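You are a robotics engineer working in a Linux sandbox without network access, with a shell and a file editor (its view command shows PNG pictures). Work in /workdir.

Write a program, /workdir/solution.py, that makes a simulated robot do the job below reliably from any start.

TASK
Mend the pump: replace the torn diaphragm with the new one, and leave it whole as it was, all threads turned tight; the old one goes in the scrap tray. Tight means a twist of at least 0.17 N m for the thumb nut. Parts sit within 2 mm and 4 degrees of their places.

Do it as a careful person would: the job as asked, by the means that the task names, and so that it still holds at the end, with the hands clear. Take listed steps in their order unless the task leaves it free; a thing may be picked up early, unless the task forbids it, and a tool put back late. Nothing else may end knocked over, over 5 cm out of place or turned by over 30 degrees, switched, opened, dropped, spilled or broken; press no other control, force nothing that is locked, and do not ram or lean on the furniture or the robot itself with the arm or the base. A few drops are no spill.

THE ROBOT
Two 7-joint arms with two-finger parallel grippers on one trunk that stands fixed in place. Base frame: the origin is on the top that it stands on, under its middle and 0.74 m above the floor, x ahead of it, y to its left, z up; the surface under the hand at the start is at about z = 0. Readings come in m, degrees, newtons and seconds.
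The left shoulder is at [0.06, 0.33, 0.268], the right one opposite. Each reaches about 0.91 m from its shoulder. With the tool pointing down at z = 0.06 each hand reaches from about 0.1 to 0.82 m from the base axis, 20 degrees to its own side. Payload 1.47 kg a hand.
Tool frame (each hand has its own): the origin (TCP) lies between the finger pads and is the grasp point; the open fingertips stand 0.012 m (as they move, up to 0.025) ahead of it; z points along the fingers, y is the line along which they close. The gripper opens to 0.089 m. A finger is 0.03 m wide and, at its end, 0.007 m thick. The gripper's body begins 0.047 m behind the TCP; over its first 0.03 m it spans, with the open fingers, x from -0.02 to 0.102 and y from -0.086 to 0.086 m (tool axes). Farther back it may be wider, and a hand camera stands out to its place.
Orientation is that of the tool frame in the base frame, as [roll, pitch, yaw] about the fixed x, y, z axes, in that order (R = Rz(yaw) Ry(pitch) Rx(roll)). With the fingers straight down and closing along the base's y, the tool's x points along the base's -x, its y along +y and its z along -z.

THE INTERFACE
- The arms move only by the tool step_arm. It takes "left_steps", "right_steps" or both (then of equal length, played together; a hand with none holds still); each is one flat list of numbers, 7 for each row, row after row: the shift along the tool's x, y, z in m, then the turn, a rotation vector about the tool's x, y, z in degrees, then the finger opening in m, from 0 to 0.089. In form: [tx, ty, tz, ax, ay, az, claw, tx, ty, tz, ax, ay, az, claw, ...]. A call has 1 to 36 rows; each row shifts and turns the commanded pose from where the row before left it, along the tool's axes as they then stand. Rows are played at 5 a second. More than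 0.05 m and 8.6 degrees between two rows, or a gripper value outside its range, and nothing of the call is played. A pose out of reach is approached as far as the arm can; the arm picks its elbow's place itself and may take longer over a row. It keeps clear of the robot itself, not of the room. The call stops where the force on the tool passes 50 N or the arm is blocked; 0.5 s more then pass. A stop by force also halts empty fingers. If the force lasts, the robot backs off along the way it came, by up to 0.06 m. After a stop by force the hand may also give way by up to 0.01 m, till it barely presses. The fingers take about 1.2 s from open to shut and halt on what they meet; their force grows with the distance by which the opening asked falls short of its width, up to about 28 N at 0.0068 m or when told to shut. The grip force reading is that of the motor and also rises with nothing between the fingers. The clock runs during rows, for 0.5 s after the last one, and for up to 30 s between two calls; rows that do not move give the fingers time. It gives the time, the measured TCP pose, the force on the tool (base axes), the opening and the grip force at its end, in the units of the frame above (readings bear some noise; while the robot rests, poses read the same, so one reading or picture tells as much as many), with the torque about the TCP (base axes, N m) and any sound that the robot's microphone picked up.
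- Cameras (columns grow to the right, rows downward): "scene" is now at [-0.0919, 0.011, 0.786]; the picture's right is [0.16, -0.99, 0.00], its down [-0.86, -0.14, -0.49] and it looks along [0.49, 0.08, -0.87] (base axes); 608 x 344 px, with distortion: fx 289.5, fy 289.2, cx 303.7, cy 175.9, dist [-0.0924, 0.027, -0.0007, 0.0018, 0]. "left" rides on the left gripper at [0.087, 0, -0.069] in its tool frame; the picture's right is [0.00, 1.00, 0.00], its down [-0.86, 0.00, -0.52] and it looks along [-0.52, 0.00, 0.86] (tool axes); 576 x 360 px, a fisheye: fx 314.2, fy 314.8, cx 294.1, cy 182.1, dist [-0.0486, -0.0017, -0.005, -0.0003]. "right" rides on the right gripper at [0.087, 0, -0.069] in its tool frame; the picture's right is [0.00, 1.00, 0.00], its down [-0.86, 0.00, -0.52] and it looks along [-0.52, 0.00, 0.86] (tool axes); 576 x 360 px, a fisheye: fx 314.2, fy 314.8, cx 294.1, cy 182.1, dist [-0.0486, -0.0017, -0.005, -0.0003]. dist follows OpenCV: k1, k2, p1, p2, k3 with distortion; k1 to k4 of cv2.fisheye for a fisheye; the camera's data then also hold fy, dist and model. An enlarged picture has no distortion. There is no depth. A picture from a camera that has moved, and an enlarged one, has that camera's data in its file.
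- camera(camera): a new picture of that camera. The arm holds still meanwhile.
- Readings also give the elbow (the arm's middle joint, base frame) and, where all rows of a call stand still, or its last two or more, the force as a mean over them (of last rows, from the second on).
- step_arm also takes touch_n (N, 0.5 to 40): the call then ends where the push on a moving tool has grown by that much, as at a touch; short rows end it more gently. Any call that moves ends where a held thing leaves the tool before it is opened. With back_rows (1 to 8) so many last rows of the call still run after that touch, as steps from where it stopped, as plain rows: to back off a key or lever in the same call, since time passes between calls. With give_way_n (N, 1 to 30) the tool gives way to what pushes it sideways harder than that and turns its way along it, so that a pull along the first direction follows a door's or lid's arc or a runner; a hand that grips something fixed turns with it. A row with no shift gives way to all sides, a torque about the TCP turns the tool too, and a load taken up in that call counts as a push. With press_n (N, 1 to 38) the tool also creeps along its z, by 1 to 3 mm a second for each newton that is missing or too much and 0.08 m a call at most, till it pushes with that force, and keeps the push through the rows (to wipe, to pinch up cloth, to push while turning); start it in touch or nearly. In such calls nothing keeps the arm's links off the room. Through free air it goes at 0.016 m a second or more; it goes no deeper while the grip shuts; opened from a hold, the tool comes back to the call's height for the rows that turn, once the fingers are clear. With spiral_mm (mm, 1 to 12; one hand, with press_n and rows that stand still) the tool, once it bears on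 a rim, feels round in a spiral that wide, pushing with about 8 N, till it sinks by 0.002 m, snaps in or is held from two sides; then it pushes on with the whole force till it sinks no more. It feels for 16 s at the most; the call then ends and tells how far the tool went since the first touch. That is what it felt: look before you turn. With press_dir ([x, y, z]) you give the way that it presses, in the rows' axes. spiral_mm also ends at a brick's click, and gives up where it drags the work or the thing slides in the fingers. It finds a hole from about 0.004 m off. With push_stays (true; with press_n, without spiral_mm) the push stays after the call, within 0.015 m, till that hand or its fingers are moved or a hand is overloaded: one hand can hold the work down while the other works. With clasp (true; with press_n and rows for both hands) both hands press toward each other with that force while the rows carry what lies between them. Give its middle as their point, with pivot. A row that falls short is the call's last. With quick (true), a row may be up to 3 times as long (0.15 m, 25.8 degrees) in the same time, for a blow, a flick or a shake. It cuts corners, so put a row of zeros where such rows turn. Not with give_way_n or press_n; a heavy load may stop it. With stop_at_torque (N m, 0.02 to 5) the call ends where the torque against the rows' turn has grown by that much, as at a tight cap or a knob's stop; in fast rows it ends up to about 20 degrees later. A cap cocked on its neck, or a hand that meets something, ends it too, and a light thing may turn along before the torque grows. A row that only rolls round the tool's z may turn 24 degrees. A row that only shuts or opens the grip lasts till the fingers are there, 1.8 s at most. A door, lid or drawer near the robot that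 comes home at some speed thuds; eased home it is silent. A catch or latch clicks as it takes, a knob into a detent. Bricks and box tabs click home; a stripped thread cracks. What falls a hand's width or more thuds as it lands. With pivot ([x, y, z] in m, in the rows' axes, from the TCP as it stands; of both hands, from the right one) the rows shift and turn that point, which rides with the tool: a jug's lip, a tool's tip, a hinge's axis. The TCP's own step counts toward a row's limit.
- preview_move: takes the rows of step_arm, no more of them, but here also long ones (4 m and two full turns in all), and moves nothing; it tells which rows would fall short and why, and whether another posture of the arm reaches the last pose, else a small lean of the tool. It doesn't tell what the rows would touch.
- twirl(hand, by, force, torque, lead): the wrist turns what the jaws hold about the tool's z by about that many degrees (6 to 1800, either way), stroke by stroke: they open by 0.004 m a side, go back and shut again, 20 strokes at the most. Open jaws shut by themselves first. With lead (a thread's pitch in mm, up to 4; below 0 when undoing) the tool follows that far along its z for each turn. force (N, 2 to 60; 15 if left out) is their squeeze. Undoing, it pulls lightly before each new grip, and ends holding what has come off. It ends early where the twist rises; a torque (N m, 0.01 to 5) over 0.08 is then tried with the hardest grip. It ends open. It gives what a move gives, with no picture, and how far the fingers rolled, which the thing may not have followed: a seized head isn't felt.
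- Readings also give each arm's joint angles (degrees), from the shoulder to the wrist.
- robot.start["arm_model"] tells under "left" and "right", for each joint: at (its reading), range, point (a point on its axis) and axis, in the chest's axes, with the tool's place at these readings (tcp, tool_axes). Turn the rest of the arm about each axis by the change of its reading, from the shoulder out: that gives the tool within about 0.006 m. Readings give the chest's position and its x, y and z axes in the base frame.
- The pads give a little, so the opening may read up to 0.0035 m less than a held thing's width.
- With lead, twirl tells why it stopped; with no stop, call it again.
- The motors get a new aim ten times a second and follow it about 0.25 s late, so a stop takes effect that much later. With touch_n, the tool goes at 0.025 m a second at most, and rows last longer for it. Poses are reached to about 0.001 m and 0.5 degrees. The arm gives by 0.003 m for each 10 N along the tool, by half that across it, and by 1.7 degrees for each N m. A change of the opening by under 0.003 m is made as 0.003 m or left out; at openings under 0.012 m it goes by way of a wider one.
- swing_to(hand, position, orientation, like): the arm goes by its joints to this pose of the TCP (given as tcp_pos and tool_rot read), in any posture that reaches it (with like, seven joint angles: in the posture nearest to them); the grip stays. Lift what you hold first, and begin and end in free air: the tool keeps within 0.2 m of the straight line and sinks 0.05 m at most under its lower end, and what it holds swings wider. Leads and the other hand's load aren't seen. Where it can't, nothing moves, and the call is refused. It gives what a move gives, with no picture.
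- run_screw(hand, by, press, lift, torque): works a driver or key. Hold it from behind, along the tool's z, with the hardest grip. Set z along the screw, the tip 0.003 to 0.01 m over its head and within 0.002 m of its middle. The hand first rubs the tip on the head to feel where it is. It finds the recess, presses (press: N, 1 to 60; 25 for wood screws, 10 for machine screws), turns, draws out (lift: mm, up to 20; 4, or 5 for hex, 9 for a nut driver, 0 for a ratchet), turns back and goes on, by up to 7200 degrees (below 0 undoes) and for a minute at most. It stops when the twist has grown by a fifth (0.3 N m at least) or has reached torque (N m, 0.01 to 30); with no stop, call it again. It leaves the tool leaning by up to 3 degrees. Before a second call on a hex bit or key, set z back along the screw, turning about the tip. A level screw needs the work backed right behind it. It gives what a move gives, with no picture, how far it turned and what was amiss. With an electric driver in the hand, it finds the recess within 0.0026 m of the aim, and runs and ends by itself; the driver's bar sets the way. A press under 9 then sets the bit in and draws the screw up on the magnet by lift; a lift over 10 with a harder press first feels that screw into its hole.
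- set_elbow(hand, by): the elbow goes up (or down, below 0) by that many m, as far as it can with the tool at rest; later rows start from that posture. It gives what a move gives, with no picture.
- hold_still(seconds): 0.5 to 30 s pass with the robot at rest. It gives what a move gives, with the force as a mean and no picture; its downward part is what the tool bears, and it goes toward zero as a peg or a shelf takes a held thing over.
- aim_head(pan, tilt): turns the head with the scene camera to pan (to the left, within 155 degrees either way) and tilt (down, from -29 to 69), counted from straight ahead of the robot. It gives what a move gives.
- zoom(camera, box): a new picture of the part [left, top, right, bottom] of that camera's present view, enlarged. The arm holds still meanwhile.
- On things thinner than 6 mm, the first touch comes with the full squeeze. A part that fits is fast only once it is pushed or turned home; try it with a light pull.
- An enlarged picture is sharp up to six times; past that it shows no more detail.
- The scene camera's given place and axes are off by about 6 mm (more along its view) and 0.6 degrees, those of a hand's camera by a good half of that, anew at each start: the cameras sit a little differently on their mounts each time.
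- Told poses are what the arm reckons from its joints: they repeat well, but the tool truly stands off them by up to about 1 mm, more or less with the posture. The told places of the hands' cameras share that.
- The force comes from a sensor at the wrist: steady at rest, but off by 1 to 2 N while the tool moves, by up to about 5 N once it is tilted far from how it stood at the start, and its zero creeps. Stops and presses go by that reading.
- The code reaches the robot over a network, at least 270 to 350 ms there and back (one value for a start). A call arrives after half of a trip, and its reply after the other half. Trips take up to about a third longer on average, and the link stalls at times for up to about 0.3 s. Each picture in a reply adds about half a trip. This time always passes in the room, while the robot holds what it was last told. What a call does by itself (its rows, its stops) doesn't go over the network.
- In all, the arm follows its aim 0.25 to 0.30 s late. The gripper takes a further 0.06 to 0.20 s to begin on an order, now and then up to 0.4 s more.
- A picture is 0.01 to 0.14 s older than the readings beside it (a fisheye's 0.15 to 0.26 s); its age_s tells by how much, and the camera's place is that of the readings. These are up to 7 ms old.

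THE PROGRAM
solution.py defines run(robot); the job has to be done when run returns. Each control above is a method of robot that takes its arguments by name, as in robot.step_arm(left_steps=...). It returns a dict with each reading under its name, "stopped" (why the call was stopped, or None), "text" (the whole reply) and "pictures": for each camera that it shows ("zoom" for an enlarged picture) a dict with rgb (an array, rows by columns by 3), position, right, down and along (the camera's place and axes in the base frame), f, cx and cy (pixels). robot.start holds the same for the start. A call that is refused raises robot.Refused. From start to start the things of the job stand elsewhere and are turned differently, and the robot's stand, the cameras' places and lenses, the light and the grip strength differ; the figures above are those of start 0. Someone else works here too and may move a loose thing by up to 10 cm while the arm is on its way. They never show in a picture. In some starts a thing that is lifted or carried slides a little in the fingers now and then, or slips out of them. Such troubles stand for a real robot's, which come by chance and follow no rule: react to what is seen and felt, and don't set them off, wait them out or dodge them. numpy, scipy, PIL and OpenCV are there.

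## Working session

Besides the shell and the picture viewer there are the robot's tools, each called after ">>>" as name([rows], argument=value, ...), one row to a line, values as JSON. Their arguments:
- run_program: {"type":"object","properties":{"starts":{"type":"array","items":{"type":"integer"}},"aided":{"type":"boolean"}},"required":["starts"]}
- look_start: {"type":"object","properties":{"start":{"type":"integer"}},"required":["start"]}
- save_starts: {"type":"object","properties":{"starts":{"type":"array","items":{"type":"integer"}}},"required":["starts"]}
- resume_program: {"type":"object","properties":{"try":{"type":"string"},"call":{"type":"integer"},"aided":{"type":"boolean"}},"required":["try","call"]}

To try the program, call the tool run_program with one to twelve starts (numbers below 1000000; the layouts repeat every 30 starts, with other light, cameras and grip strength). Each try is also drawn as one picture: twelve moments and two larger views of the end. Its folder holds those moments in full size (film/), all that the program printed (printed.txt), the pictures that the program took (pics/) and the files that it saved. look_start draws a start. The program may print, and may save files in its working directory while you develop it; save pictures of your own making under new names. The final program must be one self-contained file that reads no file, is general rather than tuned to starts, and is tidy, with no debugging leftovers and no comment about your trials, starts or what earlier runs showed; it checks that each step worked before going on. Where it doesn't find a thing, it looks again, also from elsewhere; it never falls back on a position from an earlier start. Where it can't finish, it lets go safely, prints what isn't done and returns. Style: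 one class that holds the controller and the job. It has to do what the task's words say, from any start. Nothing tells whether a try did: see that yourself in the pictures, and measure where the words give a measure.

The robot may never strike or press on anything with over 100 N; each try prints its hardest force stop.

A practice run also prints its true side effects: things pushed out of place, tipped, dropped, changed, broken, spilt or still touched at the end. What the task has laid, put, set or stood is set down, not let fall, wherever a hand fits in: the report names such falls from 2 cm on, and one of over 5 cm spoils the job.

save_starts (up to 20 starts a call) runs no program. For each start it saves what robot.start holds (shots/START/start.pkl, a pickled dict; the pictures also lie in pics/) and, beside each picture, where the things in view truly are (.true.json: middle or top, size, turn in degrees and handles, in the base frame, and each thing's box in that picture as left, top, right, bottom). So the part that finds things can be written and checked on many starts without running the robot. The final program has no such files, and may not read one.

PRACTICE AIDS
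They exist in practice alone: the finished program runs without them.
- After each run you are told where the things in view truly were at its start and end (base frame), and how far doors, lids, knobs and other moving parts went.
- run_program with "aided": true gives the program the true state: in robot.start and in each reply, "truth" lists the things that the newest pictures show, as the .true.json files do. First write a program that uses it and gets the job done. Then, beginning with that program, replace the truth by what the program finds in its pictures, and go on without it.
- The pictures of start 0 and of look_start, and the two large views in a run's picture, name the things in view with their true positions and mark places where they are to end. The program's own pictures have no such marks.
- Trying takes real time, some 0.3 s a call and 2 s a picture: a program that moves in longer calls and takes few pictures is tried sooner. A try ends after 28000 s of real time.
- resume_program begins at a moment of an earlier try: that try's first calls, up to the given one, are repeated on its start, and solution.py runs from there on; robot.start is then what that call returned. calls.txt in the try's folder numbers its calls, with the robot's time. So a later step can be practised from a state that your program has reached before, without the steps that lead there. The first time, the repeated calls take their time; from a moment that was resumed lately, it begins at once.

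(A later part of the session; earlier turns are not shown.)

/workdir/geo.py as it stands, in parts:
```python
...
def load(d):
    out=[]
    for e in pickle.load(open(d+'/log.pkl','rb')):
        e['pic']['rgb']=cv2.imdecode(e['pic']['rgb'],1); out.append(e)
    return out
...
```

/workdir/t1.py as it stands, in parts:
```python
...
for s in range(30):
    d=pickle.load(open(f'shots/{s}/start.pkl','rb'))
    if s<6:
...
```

```bash
cd /workdir; cat geo.py; cat t3.py; cat mont.py; cat solution.py
```

```text
import numpy as np, cv2, pickle, json
from scipy.spatial.transform import Rotation as Rot
np.set_printoptions(precision=4,suppress=True,linewidth=200)
def pose(p=(0,0,0),rv=(0,0,0)):
    T=np.eye(4); T[:3,:3]=Rot.from_rotvec(rv,degrees=True).as_matrix(); T[:3,3]=p; return T
MOUNT=pose((0.0867,0,-0.0695),(0,-31.13,0))@pose(rv=(0,0,90))
def tool(d,h):
    T=np.eye(4); T[:3,:3]=Rot.from_euler('xyz',d[h+'_tool_rot'],degrees=True).as_matrix(); T[:3,3]=d[h+'_tcp_pos']; return T
def told(p):
    T=np.eye(4); T[:3,:3]=np.stack([p['right'],p['down'],p['along']],1); T[:3,3]=p['position']; return T
def load(d):
    out=[]
    for e in pickle.load(open(d+'/log.pkl','rb')):
        e['pic']['rgb']=cv2.imdecode(e['pic']['rgb'],1); out.append(e)
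    return out
def box(c,s):
    c=np.array(c)/1e3; h=np.array(s)/2e3; P=[];T=[];A=[];B=[]; I=np.eye(3)
    for a in range(3):
        b,d=(a+1)%3,(a+2)%3
        for sb in(-1,1):
            for sd in(-1,1):
                for t in np.arange(-h[a]+0.002,h[a]-0.0019,0.002):
                    P.append(c+I[a]*t+I[b]*sb*h[b]+I[d]*sd*h[d]);T.append(I[a]);A.append(I[b]*sb);B.append(I[d]*sd)
    return np.stack([P,T,A,B],1)
def ring(c,r,up=1,rim=True):
    a=np.linspace(0,2*np.pi,max(16,int(r*4)),endpoint=False); rad=np.stack([np.cos(a),np.sin(a),0*a],1); n=np.tile([0,0,up],(len(a),1))
    return np.stack([np.array(c)/1e3+rad*r/1e3,np.cross([0,0,1],rad),n,rad if rim else n],1)
def proj(p,T,P):
    Q=P@T[:3,:3].T+T[:3,3]; return Q[...,:2]/Q[...,2:]*p['f']+[p['cx'],p['cy']]
def vis(M,T):
    eye=np.linalg.inv(T)[:3,3]; v=eye-M[:,0]
    return M[np.maximum((v*M[:,2]).sum(1),(v*M[:,3]).sum(1))>0]
def match(p,T,M,R):
    if 'J' not in p:
        g=cv2.GaussianBlur(p['rgb'].astype(np.float32),(0,0),1.2); p['J']=(cv2.Sobel(g,-1,1,0)/8,cv2.Sobel(g,-1,0,1)/8)
    uv=proj(p,T,M[:,0]); t=proj(p,T,M[:,0]+1e-4*M[:,1])-uv; t/=np.linalg.norm(t,axis=1,keepdims=True); n=t[:,::-1]*[1,-1]
    o=np.arange(-R,R+.01,.25); S=(uv[:,None]+n[:,None]*o[:,None]).astype(np.float32)
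    gx,gy=[cv2.remap(j,S[...,0],S[...,1],cv2.INTER_CUBIC) for j in p['J']]
    r=np.linalg.norm(gx*n[:,0,None,None]+gy*n[:,1,None,None],axis=2)
    k=np.argmax(r*np.exp(-.5*(o/R)**2*.5),1); s=r[np.arange(len(k)),k]
    w=s/(s+4)*((k>0)&(k<len(o)-1))
    return uv+n*o[k][:,None],n,w
def draw(p,T,M,im=None,col=(0,255,0),sc=1):
    if im is None: im=cv2.resize(p['rgb'][...,::-1],None,fx=sc,fy=sc,interpolation=cv2.INTER_CUBIC)
    for u,v in (proj(p,T,M[:,0])+.5)*sc-.5:
        if 0<=u<im.shape[1] and 0<=v<im.shape[0]: im[int(v+.5)%im.shape[0],int(u+.5)%im.shape[1]]=col
    return im
from geo import *
from scipy.optimize import least_squares
L=load('runs/013_start25')
def model(d):
    return np.concatenate([box((0,0,79),(d[0],d[1],18))]+[ring((0,s*d[2],d[3]),d[4]) for s in(-1,1)]+[ring((0,s*d[2],d[3]),d[5],rim=False) for s in(-1,1)])
print(MOUNT)
for h in ('right','left'):
  for mode in ('tcp','told'):
    V=[e for e in L if e['cam']==h]
    base=[tool(e['read'],h)@MOUNT if mode=='tcp' else told(e['pic']) for e in V]
    d0=np.array([54,74,29,103,12,3.3]); M0=model(d0)
    x=np.zeros(16)
    def TT(x,b): return np.linalg.inv(b@pose(x[:3]/1e3,x[3:6]))@pose(np.array([.298,-.03,0])+x[6:9]/1e3,(0,0,x[9]))
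    def M(x):
        d=d0+x[10:]; m=M0.copy(); nb=len(box((0,0,79),(54,74,18)))
        m[:nb,0,0]*=d[0]/54; m[:nb,0,1]*=d[1]/74
        k=nb
        for r0,r in((12,d[4]),(3.3,d[5])):
            for s in(-1,1):
                n=len(ring((0,0,0),r0)); m[k:k+n,0]=(m[k:k+n,0]-np.array([0,s*29,103])/1e3)*r/r0+np.array([0,s*d[2],d[3]])/1e3; k+=n
        return m
    for R in (25,16,10,6,4,3,2,2):
        obs=[]
        for e,b in zip(V,base):
            T=TT(x,b); m=M(x); eye=np.linalg.inv(T)[:3,3]; v=eye-m[:,0]; k=np.maximum((v*m[:,2]).sum(1),(v*m[:,3]).sum(1))>0
            obs.append((k,)+match(e['pic'],T,m[k],R))
        def res(x):
            m=M(x)
            return np.concatenate([((proj(e['pic'],TT(x,b),m[k,0])-q)*n).sum(1)*w for e,b,(k,q,n,w) in zip(V,base,obs)]+[x[10:]*(100 if R>4 else .1)]+[np.repeat([x[8]*.1,x[9]*.3],400)])
        x=least_squares(res,x,loss='cauchy',f_scale=R/3).x
    print(h,mode,x.round(2),'med',np.median(np.abs(res(x))))
    if mode=='tcp':
        pickle.dump(x,open(f'cal25_{h}.pkl','wb'))
        if h=='right': cv2.imwrite('pics/m.png',np.hstack([draw(V[i]['pic'],TT(x,base[i]),vis(M(x),TT(x,base[i]))) for i in (1,3)]))
#!/usr/bin/env python3
"""mont.py out cols [-r] [-s scale] files... ; a file ending in @ is turned by 180"""
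import sys,cv2,numpy as np,os
a=sys.argv[1:]
out,cols=a[0],int(a[1]); a=a[2:]; sc=1
if a[0]=='-s': sc=float(a[1]); a=a[2:]
ims=[]
for f in a:
    rot=f.endswith('@'); f=f.rstrip('@')
    im=cv2.imread(f)
    if rot: im=im[::-1,::-1].copy()
    if sc!=1: im=cv2.resize(im,None,fx=sc,fy=sc,interpolation=cv2.INTER_AREA if sc<1 else cv2.INTER_CUBIC)
    cv2.putText(im,'/'.join(f.split('/')[-3::2])[-28:],(2,12),0,0.4,(0,255,255),1)
    ims.append(im)
rows=[]
W=max(i.shape[1] for i in ims)
for k in range(0,len(ims),cols):
    H=max(i.shape[0] for i in ims[k:k+cols])
    r=np.zeros((H,W*cols,3),np.uint8)
    for j,i in enumerate(ims[k:k+cols]): r[:i.shape[0],j*W:j*W+i.shape[1]]=i
    rows.append(r)
cv2.imwrite(out,np.vstack(rows))
import numpy as np, cv2, pickle
from scipy.spatial.transform import Rotation as Rot
DOWN = np.diag([-1.0, 1.0, -1.0])
def rz(d): return Rot.from_euler('z', d, degrees=True).as_matrix()
def ry(d): return Rot.from_euler('y', d, degrees=True).as_matrix()
def rx(d): return Rot.from_euler('x', d, degrees=True).as_matrix()
class B:
    def __init__(s, robot):
        s.r = robot; s.last = robot.start
        s.grip = {h: min(0.089, robot.start[h+'_finger_gap']) for h in ('left','right')}
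        s.cmd = {h: s.pose(h) for h in s.grip}
    def pose(s, h):
        return np.array(s.last[h+'_tcp_pos']), Rot.from_euler('xyz', s.last[h+'_tool_rot'], degrees=True).as_matrix()
    def call(s, name, **k):
        r = getattr(s.r, name)(**k)
        if 'left_tcp_pos' in r: s.last = r
        return r
    def rows(s, h, p, R, grip, step=0.03, turn=8.0):
        p0, R0 = s.cmd[h]
        if R is None: R = R0
        p = np.array(p, float)
        rv = Rot.from_matrix(R0.T @ R).as_rotvec()
        n = int(max(1, np.ceil(np.linalg.norm(p-p0)/step), np.ceil(np.degrees(np.linalg.norm(rv))/turn)))
        out = []
        for i in range(n):
            Ri = R0 @ Rot.from_rotvec(rv*i/n).as_matrix()
            out.append(list(Ri.T @ (p-p0)/n) + list(np.degrees(rv)/n) + [grip])
        return out
    def move(s, h, p, R=None, grip=None, step=0.03, turn=8.0, show=True, **k):
        if grip is not None: s.grip[h] = grip
        rows = s.rows(h, p, R, s.grip[h], step, turn)
        for i in range(0, len(rows), 36):
            r = s.call('step_arm', **{h+'_steps': [float(v) for row in rows[i:i+36] for v in row]}, **k)
            if r['stopped']: break
        s.cmd[h] = s.pose(h) if r['stopped'] else (np.array(p,float), s.cmd[h][1] if R is None else R)
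        if show: s.show(h, 'move %s' % np.round(p,4))
        return r
    def show(s, h, tag=''):
        r = s.last
        print(tag, '| t', r['clock'], h, r[h+'_tcp_pos'], r[h+'_tool_rot'], 'F', r[h+'_wrist_force'], 'T', r[h+'_wrist_torque'], 'gap', r[h+'_finger_gap'], r[h+'_grasp_force'], 'q7', r[h+'_joint angles'][6], (r['stopped'] or '')[:60])
    def jaw(s, h, g):
        s.grip[h] = g
        r = s.call('step_arm', **{h+'_steps': [0,0,0,0,0,0,g]})
        s.show(h, 'jaw %g' % g)
        return r
    def roll(s,h,deg,g,dz=0,n=None,**k):
        n = n or int(np.ceil(abs(deg)/24)); s.grip[h]=g
        r=s.call('step_arm', **{h+'_steps':[0,0,dz/n,0,0,deg/n,g]*n}, **k)
        p,R=s.cmd[h]
        s.cmd[h] = s.pose(h) if r['stopped'] or 'press_n' in k else (p+R[:,2]*dz, R@rz(deg))
        s.show(h,'roll %d'%deg); return r
    def lookat(s, h, target, dist, az, el):
        """camera at distance from target; az = heading of the view, el = view's angle below level"""
        R = rz(az) @ ry(el-58.83) @ DOWN
        al = R @ np.array([-0.5177, 0, 0.8555])
        cam = np.array(target) - dist*al
        return cam - R @ np.array([0.087, 0, -0.069]), R
def extra(r): return [l for l in r['text'].split('\n') if not l.startswith(('left_','right_','chest','head','clock'))]
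def tr(r, *names): return [(t['name'],t.get('centre'),t.get('yaw'),t.get('tilt')) for t in r.get('truth',[]) if 'centre' in t and any(n in t['name'] for n in names)]
def run(robot):
    b = B(robot)
    P=np.array([0.298,-0.03,0])
    b.move('left',[0.33,0.42,0.35],DOWN)
    b.move('right',[0.33,-0.42,0.35],DOWN)
    b.call('zoom',camera='scene',box=[200,110,420,290])
    for h,yaws in (('right',(0,90,180,-70)),('left',(0,-90,-180,70))):
        b.move(h,P+[0,0,0.3],DOWN)
        for y in yaws:
            for z in (0.2,0.145):
                if y in(-70,70) and z==0.2: b.move(h,P+[0,0,z],DOWN@rz(-y*1.2))
                b.move(h,P+[0,0,z],DOWN@rz(y))
                b.call('hold_still',seconds=0.5); b.show(h,'  still')
                b.call('zoom',camera=h,box=[144,20,444,320])
        # reach map
        b.move(h,P+[0,0,0.2],DOWN)
        for x,y in [(0.042,0.136),(0.076,0.121),(0.135,0.178),(0.187,0.179),(0.234,0.255),(0.157,-0.184),(0.1,-0.072),(0.147,-0.024),(0.144,-0.007),(0.414,0.126),(0.368,-0.275),(0.2,-0.2),(0.2,0.2)]:
            out=[]
            for a in (0,90,-90):
                c=b.cmd[h]
                rows=b.rows(h,[x,y,0.15],DOWN@rz(a),0.03,step=0.05,turn=20)
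                b.cmd[h]=(np.array([x,y,0.15]),DOWN@rz(a))
                rows+=b.rows(h,[x,y,0.028],DOWN@rz(a),0.03)
                b.cmd[h]=c
                t=b.call('preview_move',**{h+'_steps':[float(v) for r in rows for v in r]})
                out.append(t['text'][:150] if 'short' in t['text'] else 'ok')
            print(h,x,y,out)
        print(t)
        b.move(h,P+[0,0,0.3],DOWN)
        b.move(h,[0.33,0.42 if h=='left' else -0.42,0.35],DOWN)


_real_run = run
def run(robot):
    import pickle
    log = []
    class Spy:
        start = robot.start
        Refused = robot.Refused
        last = robot.start
        def __getattr__(self, name):
            def f(**k):
                r = getattr(robot, name)(**k)
                if 'left_tcp_pos' in r: Spy.last = r
                for c, p in (r.get('pictures') or {}).items():
                    q = dict(p); q['rgb'] = cv2.imencode('.png', p['rgb'])[1]
                    log.append(dict(cam=k.get('camera'), pic=q, truth=r.get('truth'), read={a: b for a, b in Spy.last.items() if a not in ('pictures', 'text', 'truth', 'arm_model')}))
                return r
            return f
    try:
        _real_run(Spy())
    finally:
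        pickle.dump(log, open('log.pkl', 'wb'))
```

```bash
cd /workdir; ls shots/0 shots/0/pics runs/013_start25 runs/007_start0/pics runs/008_start0/pics; cat shots/0/pics/*scene.true.json | head -150; cat dev/e11.py | head -5
```

```text
runs/007_start0/pics:
147_left.json
147_left.png
157_left.json
157_left.png
158_zoom.json
158_zoom.png
161_zoom.json
161_zoom.png
164_zoom.json
164_zoom.png
166_zoom.json
166_zoom.png
173_zoom.json
173_zoom.png
176_zoom.json
176_zoom.png
179_zoom.json
179_zoom.png
187_zoom.json
187_zoom.png
188_zoom.json
188_zoom.png

runs/008_start0/pics:
190_zoom.json
190_zoom.png
194_zoom.json
194_zoom.png
197_zoom.json
197_zoom.png
203_zoom.json
203_zoom.png
205_zoom.json
205_zoom.png
212_zoom.json
212_zoom.png
216_zoom.json
216_zoom.png
219_zoom.json
219_zoom.png
226_zoom.json
226_zoom.png
229_zoom.json
229_zoom.png
231_zoom.json
231_zoom.png

runs/013_start25:
calls.txt
film
film.png
log.pkl
pics
printed.txt
solution.py

shots/0:
pics
start.pkl

shots/0/pics:
000_left.json
000_left.png
000_left.true.json
000_right.json
000_right.png
000_right.true.json
000_scene.json
000_scene.png
000_scene.true.json
{"time_s": 0.0, "things": [{"name": "new diaphragm", "centre": [0.229, 0.135, 0.007], "size": [0.042, 0.042, 0.014], "yaw": -72.0, "tilt": 0, "foot_top_z": [0.0, 0.014], "box": [272, 202, 286, 216]}, {"name": "valve plate", "centre": [0.248, 0.02, 0.06], "size": [0.074, 0.054, 0.02], "yaw": -90.0, "tilt": 0, "foot_top_z": [0.05, 0.07], "box": [305, 206, 331, 213]}, {"name": "pump head", "centre": [0.248, 0.02, 0.079], "size": [0.1, 0.054, 0.018], "yaw": -90.0, "tilt": 0, "foot_top_z": [0.07, 0.088], "box": [300, 186, 338, 210]}, {"name": "thumb nut", "centre": [0.248, 0.049, 0.095], "size": [0.025, 0.025, 0.015], "yaw": -90.0, "tilt": 0, "foot_top_z":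 [0.088, 0.103], "box": [305, 188, 314, 198]}, {"name": "thumb nut", "centre": [0.248, -0.009, 0.095], "size": [0.025, 0.025, 0.015], "yaw": -90.0, "tilt": 0, "foot_top_z": [0.088, 0.103], "box": [326, 191, 336, 202]}, {"name": "scrap tray", "top": [0.241, -0.103, 0.004], "size": [0.1, 0.076], "yaw": -109.0}, {"name": "pump leaflet", "centre": [0.531, 0.113, 0.133], "size": [0.42, 0.193, 0.265], "yaw": -97.0, "tilt": 0, "foot_top_z": [0.0, 0.265], "box": [236, 54, 384, 167]}, {"name": "scrap tray", "centre": [0.241, -0.103, 0.011], "size": [0.11, 0.085, 0.022], "yaw": -109.0, "tilt": 0, "foot_top_z": [0.0, 0.022], "box": [337, 196, 383, 237]}, {"name": "knurled nut", "centre": [0.268, 0.322, 0.014], "size": [0.02, 0.02, 0.028], "yaw": -90.0, "tilt": 0, "foot_top_z": [0.0, 0.028], "box": [217, 181, 225, 190]}, {"name": "knurled nut", "centre": [0.208, 0.322, 0.014], "size": [0.02, 0.02, 0.028], "yaw": -90.0, "tilt": 0, "foot_top_z": [0.0, 0.028], "box": [211, 199, 219, 207]}, {"name": "small fan", "centre": [0.368, 0.395, 0.008], "size": [0.05, 0.05, 0.015], "yaw": -90.0, "tilt": 0, "foot_top_z": [0.0, 0.015], "box": [200, 149, 220, 165]}, {"name": "heat sink", "centre": [0.238, 0.393, 0.019], "size": [0.054, 0.134, 0.038], "yaw": -90.0, "tilt": 0, "foot_top_z": [0.0, 0.038], "box": [184, 173, 209, 213]}]}def run(robot):
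    b = B(robot)
    P=np.array([0.298,-0.03,0])
    b.move('left',[0.33,0.42,0.35],DOWN)
    b.move('right',[0.33,-0.42,0.35],DOWN)
```

View /workdir/start0/pics/000_scene.png

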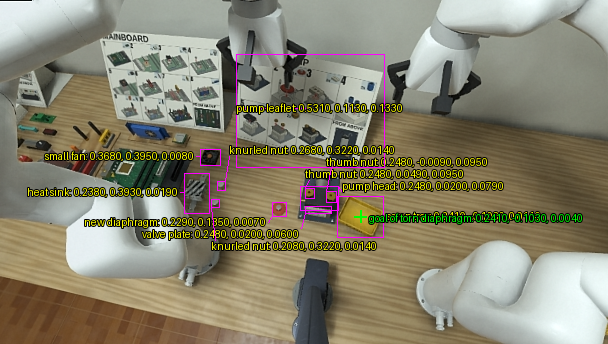

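```bash
cd /workdir; python3 mont.py pics/a.png 4 -s 0.7 runs/007_start0/pics/*_zoom.png; python3 mont.py pics/b.png 4 -s 0.7 runs/008_start0/pics/*_zoom.png; python3 - <<'E'
import json,glob
for s in range(30):
    t=json.load(open(f'shots/{s}/pics/000_scene.true.json'))['things']
    d={}
    for x in t:
        if 'centre' in x: d.setdefault(x['name'],x)
    print(s,'pump',d['pump head']['centre'][:2],d['pump head']['yaw'],'dia',d['new diaphragm']['centre'][:2],'tray',d['scrap tray']['centre'][:2],d['scrap tray']['yaw'],'leaf',d['pump leaflet']['centre'][:2],d['pump leaflet']['yaw'],d['pump leaflet']['size'])
E
```

```text
0 pump [0.248, 0.02] -90.0 dia [0.229, 0.135] tray [0.241, -0.103] -109.0 leaf [0.531, 0.113] -97.0 [0.42, 0.193, 0.265]
1 pump [0.298, -0.03] -90.0 dia [0.247, 0.15] tray [0.368, -0.175] -90.0 leaf [0.599, -0.084] -96.0 [0.42, 0.193, 0.265]
2 pump [0.248, 0.07] -90.0 dia [0.187, 0.179] tray [0.238, -0.05] 22.0 leaf [0.522, 0.091] -87.0 [0.42, 0.193, 0.265]
3 pump [0.248, 0.02] -90.0 dia [0.333, 0.149] tray [0.318, -0.125] -90.0 leaf [0.497, 0.128] -91.0 [0.42, 0.193, 0.265]
4 pump [0.298, 0.07] -90.0 dia [0.234, 0.255] tray [0.261, -0.049] 75.0 leaf [0.584, 0.143] -91.0 [0.42, 0.193, 0.265]
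5 pump [0.248, -0.03] -90.0 dia [0.042, 0.136] tray [0.225, -0.142] 168.0 leaf [0.525, -0.08] -80.0 [0.42, 0.193, 0.265]
6 pump [0.248, -0.03] -90.0 dia [0.185, -0.118] tray [0.318, -0.175] -90.0 leaf [0.531, 0.038] -80.0 [0.42, 0.193, 0.265]
7 pump [0.298, 0.02] -90.0 dia [0.179, 0.132] tray [0.368, -0.125] -90.0 leaf [0.572, -0.005] -103.0 [0.42, 0.193, 0.265]
8 pump [0.248, 0.02] -90.0 dia [0.311, 0.158] tray [0.318, -0.125] -90.0 leaf [0.514, 0.022] -100.0 [0.42, 0.193, 0.265]
9 pump [0.298, -0.13] -90.0 dia [0.157, -0.184] tray [0.368, -0.275] -90.0 leaf [0.567, -0.209] -93.0 [0.42, 0.193, 0.265]
10 pump [0.298, -0.08] -90.0 dia [0.293, 0.128] tray [0.368, -0.225] -90.0 leaf [0.598, -0.009] -92.0 [0.42, 0.193, 0.265]
11 pump [0.248, -0.03] -90.0 dia [0.218, 0.161] tray [0.318, -0.175] -90.0 leaf [0.563, -0.125] -91.0 [0.42, 0.193, 0.265]
12 pump [0.248, -0.08] -90.0 dia [0.147, -0.024] tray [0.318, -0.225] -90.0 leaf [0.549, -0.138] -90.0 [0.42, 0.193, 0.265]
13 pump [0.298, -0.03] -90.0 dia [0.329, 0.095] tray [0.368, -0.175] -90.0 leaf [0.555, 0.037] -87.0 [0.42, 0.193, 0.265]
14 pump [0.298, -0.08] -90.0 dia [0.341, 0.071] tray [0.188, 0.022] -159.0 leaf [0.564, -0.061] -80.0 [0.42, 0.193, 0.265]
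15 pump [0.298, 0.07] -90.0 dia [0.271, -0.058] tray [0.368, -0.075] -90.0 leaf [0.57, 0.038] -96.0 [0.42, 0.193, 0.265]
16 pump [0.298, 0.07] -90.0 dia [0.399, 0.211] tray [0.368, -0.075] -90.0 leaf [0.591, -0.007] -93.0 [0.42, 0.193, 0.265]
17 pump [0.248, -0.13] -90.0 dia [0.1, -0.072] tray [0.244, -0.255] -166.0 leaf [0.529, -0.248] -101.0 [0.42, 0.193, 0.265]
18 pump [0.248, -0.03] -90.0 dia [0.213, -0.161] tray [0.164, 0.054] -120.0 leaf [0.547, 0.02] -95.0 [0.42, 0.193, 0.265]
19 pump [0.248, 0.02] -90.0 dia [0.076, 0.121] tray [0.318, -0.125] -90.0 leaf [0.487, 0.029] -90.0 [0.42, 0.193, 0.265]
20 pump [0.298, -0.08] -90.0 dia [0.268, 0.155] tray [0.229, -0.177] -56.0 leaf [0.569, -0.094] -96.0 [0.42, 0.193, 0.265]
21 pump [0.248, 0.02] -90.0 dia [0.189, -0.156] tray [0.306, 0.189] -58.0 leaf [0.527, -0.069] -101.0 [0.42, 0.193, 0.265]
22 pump [0.298, -0.03] -90.0 dia [0.198, 0.207] tray [0.368, -0.175] -90.0 leaf [0.597, -0.107] -84.0 [0.42, 0.193, 0.265]
23 pump [0.298, -0.03] -90.0 dia [0.197, 0.109] tray [0.351, 0.167] 174.0 leaf [0.581, -0.122] -99.0 [0.42, 0.193, 0.265]
24 pump [0.248, -0.03] -90.0 dia [0.253, 0.168] tray [0.144, -0.007] 61.0 leaf [0.499, 0.015] -81.0 [0.42, 0.193, 0.265]
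25 pump [0.298, -0.03] -90.0 dia [0.256, -0.15] tray [0.368, -0.175] -90.0 leaf [0.591, -0.02] -89.0 [0.42, 0.193, 0.265]
26 pump [0.248, -0.08] -90.0 dia [0.165, 0.102] tray [0.314, 0.032] -174.0 leaf [0.531, -0.012] -101.0 [0.42, 0.193, 0.265]
27 pump [0.298, -0.03] -90.0 dia [0.135, 0.178] tray [0.368, -0.175] -90.0 leaf [0.582, 0.029] -87.0 [0.42, 0.193, 0.265]
28 pump [0.298, -0.03] -90.0 dia [0.414, 0.126] tray [0.368, -0.175] -90.0 leaf [0.582, -0.035] -98.0 [0.42, 0.193, 0.265]
29 pump [0.298, 0.07] -90.0 dia [0.244, 0.168] tray [0.368, -0.075] -90.0 leaf [0.568, 0.008] -92.0 [0.42, 0.193, 0.265]
```

View /workdir/pics/a.png

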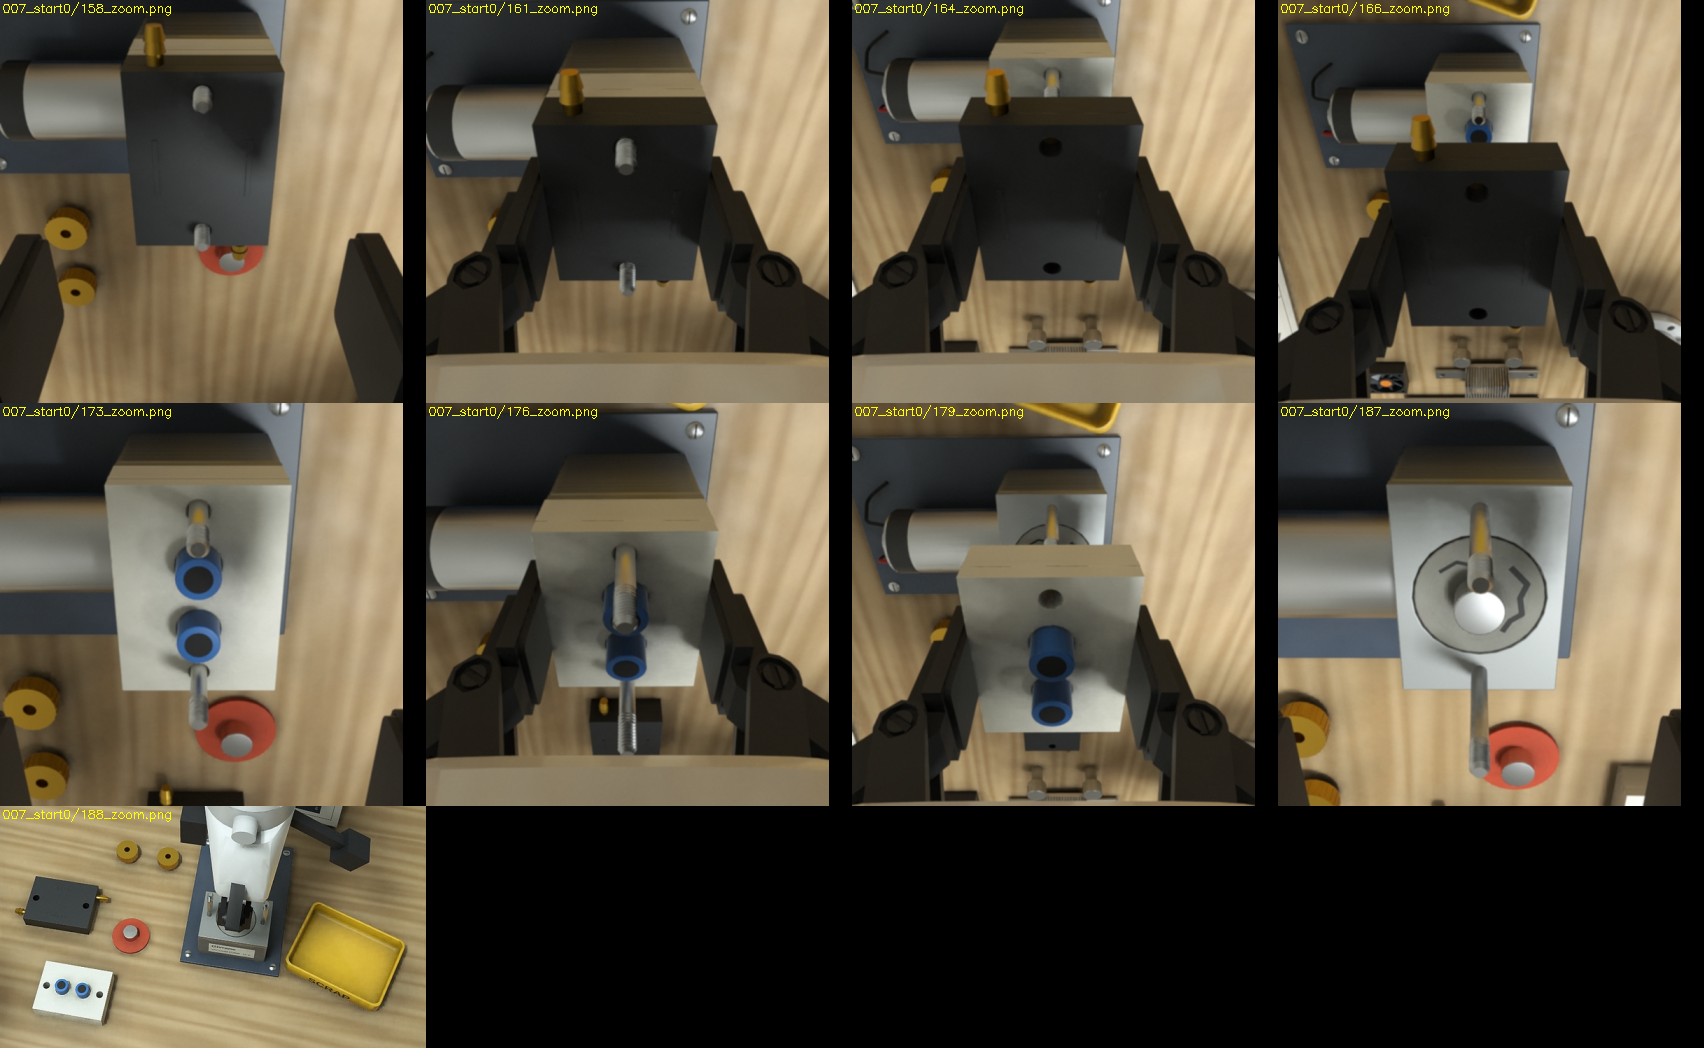

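View /workdir/pics/b.png

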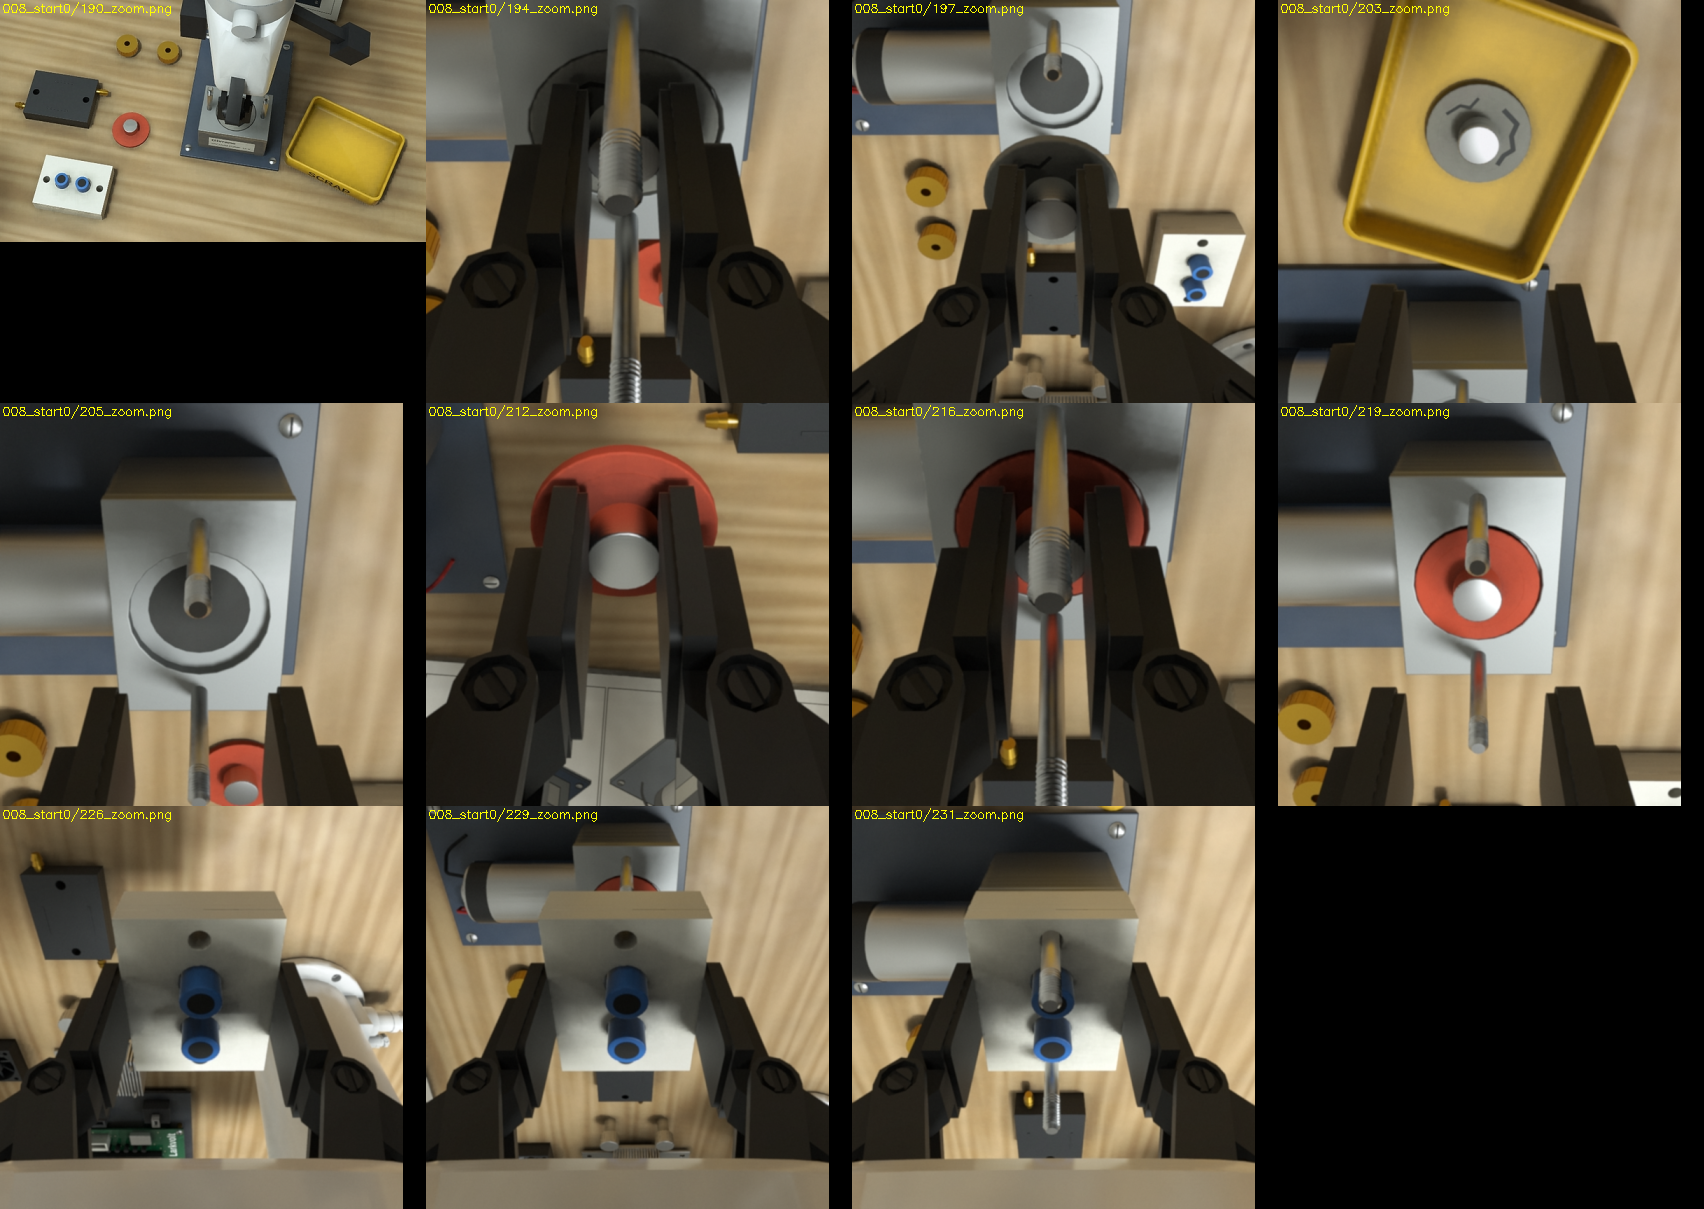

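```bash
cd /workdir; cat > c1.py <<'E'
import pickle,json,numpy as np,cv2
np.set_printoptions(precision=2,suppress=True,linewidth=220)
def pr(p,P):
    R=np.stack([p['right'],p['down'],p['along']]); Q=(np.array(P,float).reshape(-1,3)-p['position'])@R.T
    K=np.array([[p['f'],0,p['cx']],[0,p.get('fy',p['f']),p['cy']],[0,0,1]])
    return cv2.projectPoints(Q,np.zeros(3),np.zeros(3),K,np.array(p['dist'],float))[0][:,0]
for s in range(30):
    S=pickle.load(open(f'shots/{s}/start.pkl','rb')); p=S['pictures']['scene']; im=p['rgb']
    t=json.load(open(f'shots/{s}/pics/000_scene.true.json'))['things']; d={}
    for x in t:
        if 'centre' in x: d.setdefault(x['name'],x)
    g=np.array([(x,y,0) for x in np.arange(.1,.4,.005) for y in np.arange(-.25,.25,.005)])
    uv=pr(p,g).round().astype(int); ok=(uv[:,1]<im.shape[0]); uv=uv[ok]
    wood=np.median(im[uv[:,1],uv[:,0]],0)
    def patch(c,r):
        u,v=pr(p,c)[0].round().astype(int); return im[v-r:v+r+1,u-r:u+r+1].reshape(-1,3).astype(float)
    a=patch(d['new diaphragm']['centre'],9); a=a[np.argsort(-(a[:,0]-a[:,1]))[:30]]
    b=patch(d['scrap tray']['centre'],6)
    c=patch(np.array(d['pump head']['centre'])*[1,1,0]+[.04,0,0],25); c=c[np.argsort(-(c[:,2]-c[:,0]))[:100]]
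    out=[]
    for h in('left','right'):
        i2=S['pictures'][h]['rgb']; hs=cv2.cvtColor(i2,cv2.COLOR_RGB2HSV); m=(hs[...,0]>8)&(hs[...,0]<28)&(hs[...,1]>50)&(hs[...,2]>80); out.append(np.median(i2[m],0))
    print(s,wood,'red',np.median(a,0)/wood,'tray',np.median(b,0)/wood,'blue',np.median(c,0)/wood,out)
print({k:v for k,v in p.items() if k!='rgb'})
E
python3 c1.py; python3 - <<'E'
import sys; sys.path.insert(0,'/workdir')
from geo import *
L=load('/workdir/runs/013_start25')
for e in L[:2]: print({k:v for k,v in e['pic'].items() if k!='rgb'})
E
python3 mont.py pics/a.png 4 -s 0.7 runs/013_start25/pics/*_zoom.png
```

```text
0 [149. 132.  92.] red [1.07 0.57 0.59] tray [1.27 1.2  0.57] blue [0.38 0.53 0.88] [array([141., 120.,  83.]), array([155., 132.,  91.])]
1 [150. 122.  83.] red [1.   0.53 0.55] tray [1.19 1.13 0.43] blue [0.35 0.49 0.82] [array([131., 105.,  72.]), array([141., 113.,  76.])]
2 [162. 133.  93.] red [0.6 0.3 0.3] tray [1.29 1.23 0.49] blue [0.39 0.53 0.89] [array([149., 129.,  99.]), array([147., 124.,  91.])]
3 [159. 137.  94.] red [0.96 0.52 0.53] tray [1.19 1.12 0.49] blue [0.38 0.52 0.85] [array([146., 130.,  91.]), array([176., 146., 100.])]
4 [166. 142.  96.] red [0.99 0.51 0.53] tray [1.22 1.15 0.46] blue [0.37 0.51 0.84] [array([135., 125.,  86.]), array([143., 119.,  80.])]
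5 [139. 117.  79.] red [1.04 0.58 0.6 ] tray [1.17 1.11 0.43] blue [0.37 0.51 0.84] [array([146., 122.,  85.]), array([143., 125.,  88.])]
6 [172. 144.  95.] red [1.03 0.55 0.56] tray [1.23 1.17 0.47] blue [0.38 0.51 0.85] [array([140., 115.,  78.]), array([142., 119.,  81.])]
7 [165. 135.  95.] red [1.09 0.57 0.59] tray [1.2  1.13 0.47] blue [0.38 0.5  0.83] [array([139., 117.,  83.]), array([154., 129.,  91.])]
8 [154. 130.  90.] red [0.94 0.5  0.51] tray [1.21 1.15 0.43] blue [0.38 0.51 0.83] [array([158., 138.,  97.]), array([135., 115.,  77.])]
9 [126. 112.  81.] red [1.03 0.54 0.55] tray [1.19 1.12 0.42] blue [0.37 0.52 0.85] [array([183., 160., 113.]), array([134., 112.,  78.])]
10 [127. 109.  80.] red [0.84 0.45 0.45] tray [1.17 1.09 0.41] blue [0.34 0.46 0.78] [array([167., 141., 101.]), array([145., 125.,  89.])]
11 [160. 137.  96.] red [1.07 0.56 0.59] tray [1.23 1.17 0.45] blue [0.41 0.55 0.93] [array([155., 125.,  86.]), array([146., 121.,  83.])]
12 [159. 137.  96.] red [1.11 0.58 0.59] tray [1.25 1.18 0.49] blue [0.4  0.55 0.92] [array([140., 121.,  83.]), array([139., 122.,  83.])]
13 [131. 110.  76.] red [0.91 0.49 0.5 ] tray [1.17 1.12 0.43] blue [0.34 0.48 0.8 ] [array([145., 123.,  85.]), array([158., 131.,  88.])]
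14 [157. 137. 103.] red [0.97 0.5  0.53] tray [1.3  1.23 0.57] blue [0.39 0.53 0.89] [array([134., 110.,  79.]), array([146., 121.,  85.])]
15 [160. 134.  93.] red [1.02 0.53 0.56] tray [1.18 1.13 0.43] blue [0.36 0.49 0.82] [array([145., 119.,  85.]), array([121., 100.,  68.])]
16 [138. 118.  88.] red [0.91 0.48 0.48] tray [1.17 1.11 0.42] blue [0.36 0.48 0.81] [array([155., 120.,  85.]), array([138., 114.,  80.])]
17 [164. 134.  91.] red [1.05 0.57 0.57] tray [1.2  1.13 0.42] blue [0.38 0.53 0.87] [array([137., 110.,  78.]), array([114.,  92.,  62.])]
18 [125. 105.  73.] red [1.   0.51 0.52] tray [1.36 1.31 0.68] blue [0.38 0.51 0.88] [array([141., 122.,  87.]), array([159., 133.,  92.])]
19 [151. 122.  80.] red [1.07 0.58 0.61] tray [1.2  1.14 0.49] blue [0.38 0.51 0.84] [array([128., 106.,  73.]), array([145., 119.,  83.])]
20 [113.  97.  68.] red [1.01 0.53 0.53] tray [1.25 1.18 0.46] blue [0.37 0.53 0.9 ] [array([142., 123.,  88.]), array([139., 118.,  82.])]
21 [160. 138.  97.] red [0.99 0.51 0.53] tray [1.22 1.16 0.58] blue [0.39 0.53 0.88] [array([169., 141.,  98.]), array([147., 123.,  84.])]
22 [169. 130.  89.] red [1.05 0.55 0.57] tray [1.2  1.13 0.45] blue [0.36 0.48 0.81] [array([151., 133.,  96.]), array([159., 129.,  89.])]
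23 [160. 136.  98.] red [1.07 0.56 0.58] tray [1.11 1.04 0.42] blue [0.38 0.51 0.84] [array([160., 140.,  99.]), array([148., 122.,  85.])]
24 [143. 118.  85.] red [1.01 0.59 0.59] tray [1.3  1.25 0.55] blue [0.38 0.52 0.84] [array([139., 121.,  88.]), array([144., 128.,  93.])]
25 [143. 124.  88.] red [1.01 0.53 0.56] tray [1.22 1.16 0.47] blue [0.36 0.5  0.82] [array([135., 119.,  82.]), array([145., 125.,  86.])]
26 [132. 107.  74.] red [1.07 0.58 0.59] tray [1.23 1.17 0.42] blue [0.36 0.5  0.82] [array([155., 129.,  87.]), array([134., 113.,  76.])]
27 [131. 115.  85.] red [1.05 0.57 0.58] tray [1.2  1.14 0.47] blue [0.36 0.5  0.82] [array([154., 136., 100.]), array([163., 148., 110.])]
28 [165. 132.  86.] red [0.77 0.41 0.4 ] tray [1.18 1.12 0.41] blue [0.37 0.5  0.83] [array([161., 135.,  90.]), array([132., 112.,  70.])]
29 [152. 130.  90.] red [0.99 0.55 0.56] tray [1.16 1.11 0.44] blue [0.34 0.47 0.78] [array([142., 124.,  86.]), array([162., 142.,  98.])]
{'position': array([-0.09,  0.01,  0.78]), 'right': array([ 0.2 , -0.98,  0.  ]), 'down': array([-0.86, -0.18, -0.48]), 'along': array([ 0.47,  0.1 , -0.88]), 'f': 251.7, 'cx': 303.7, 'cy': 175.9, 'fy': 251.5, 'dist': array([-0.09,  0.03, -0.  ,  0.  ,  0.  ]), 'model': 'radial', 'age_s': 0.033}
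{'position': array([-0.0942, -0.0019,  0.7831]), 'right': array([-0.029 , -0.9996,  0.    ]), 'down': array([-0.8899,  0.0258, -0.4555]), 'along': array([ 0.4553, -0.0132, -0.8903]), 'f': 495.0, 'cx': 292.1, 'cy': 125.3, 'age_s': 0.027}
{'position': array([ 0.2108, -0.0303,  0.2682]), 'right': array([-0.0013,  1.    ,  0.0017]), 'down': array([0.8551, 0.0001, 0.5185]), 'along': array([ 0.5185,  0.0021, -0.8551]), 'f': 481.8, 'cx': 288.0, 'cy': 316.0, 'age_s': 0.202}
```

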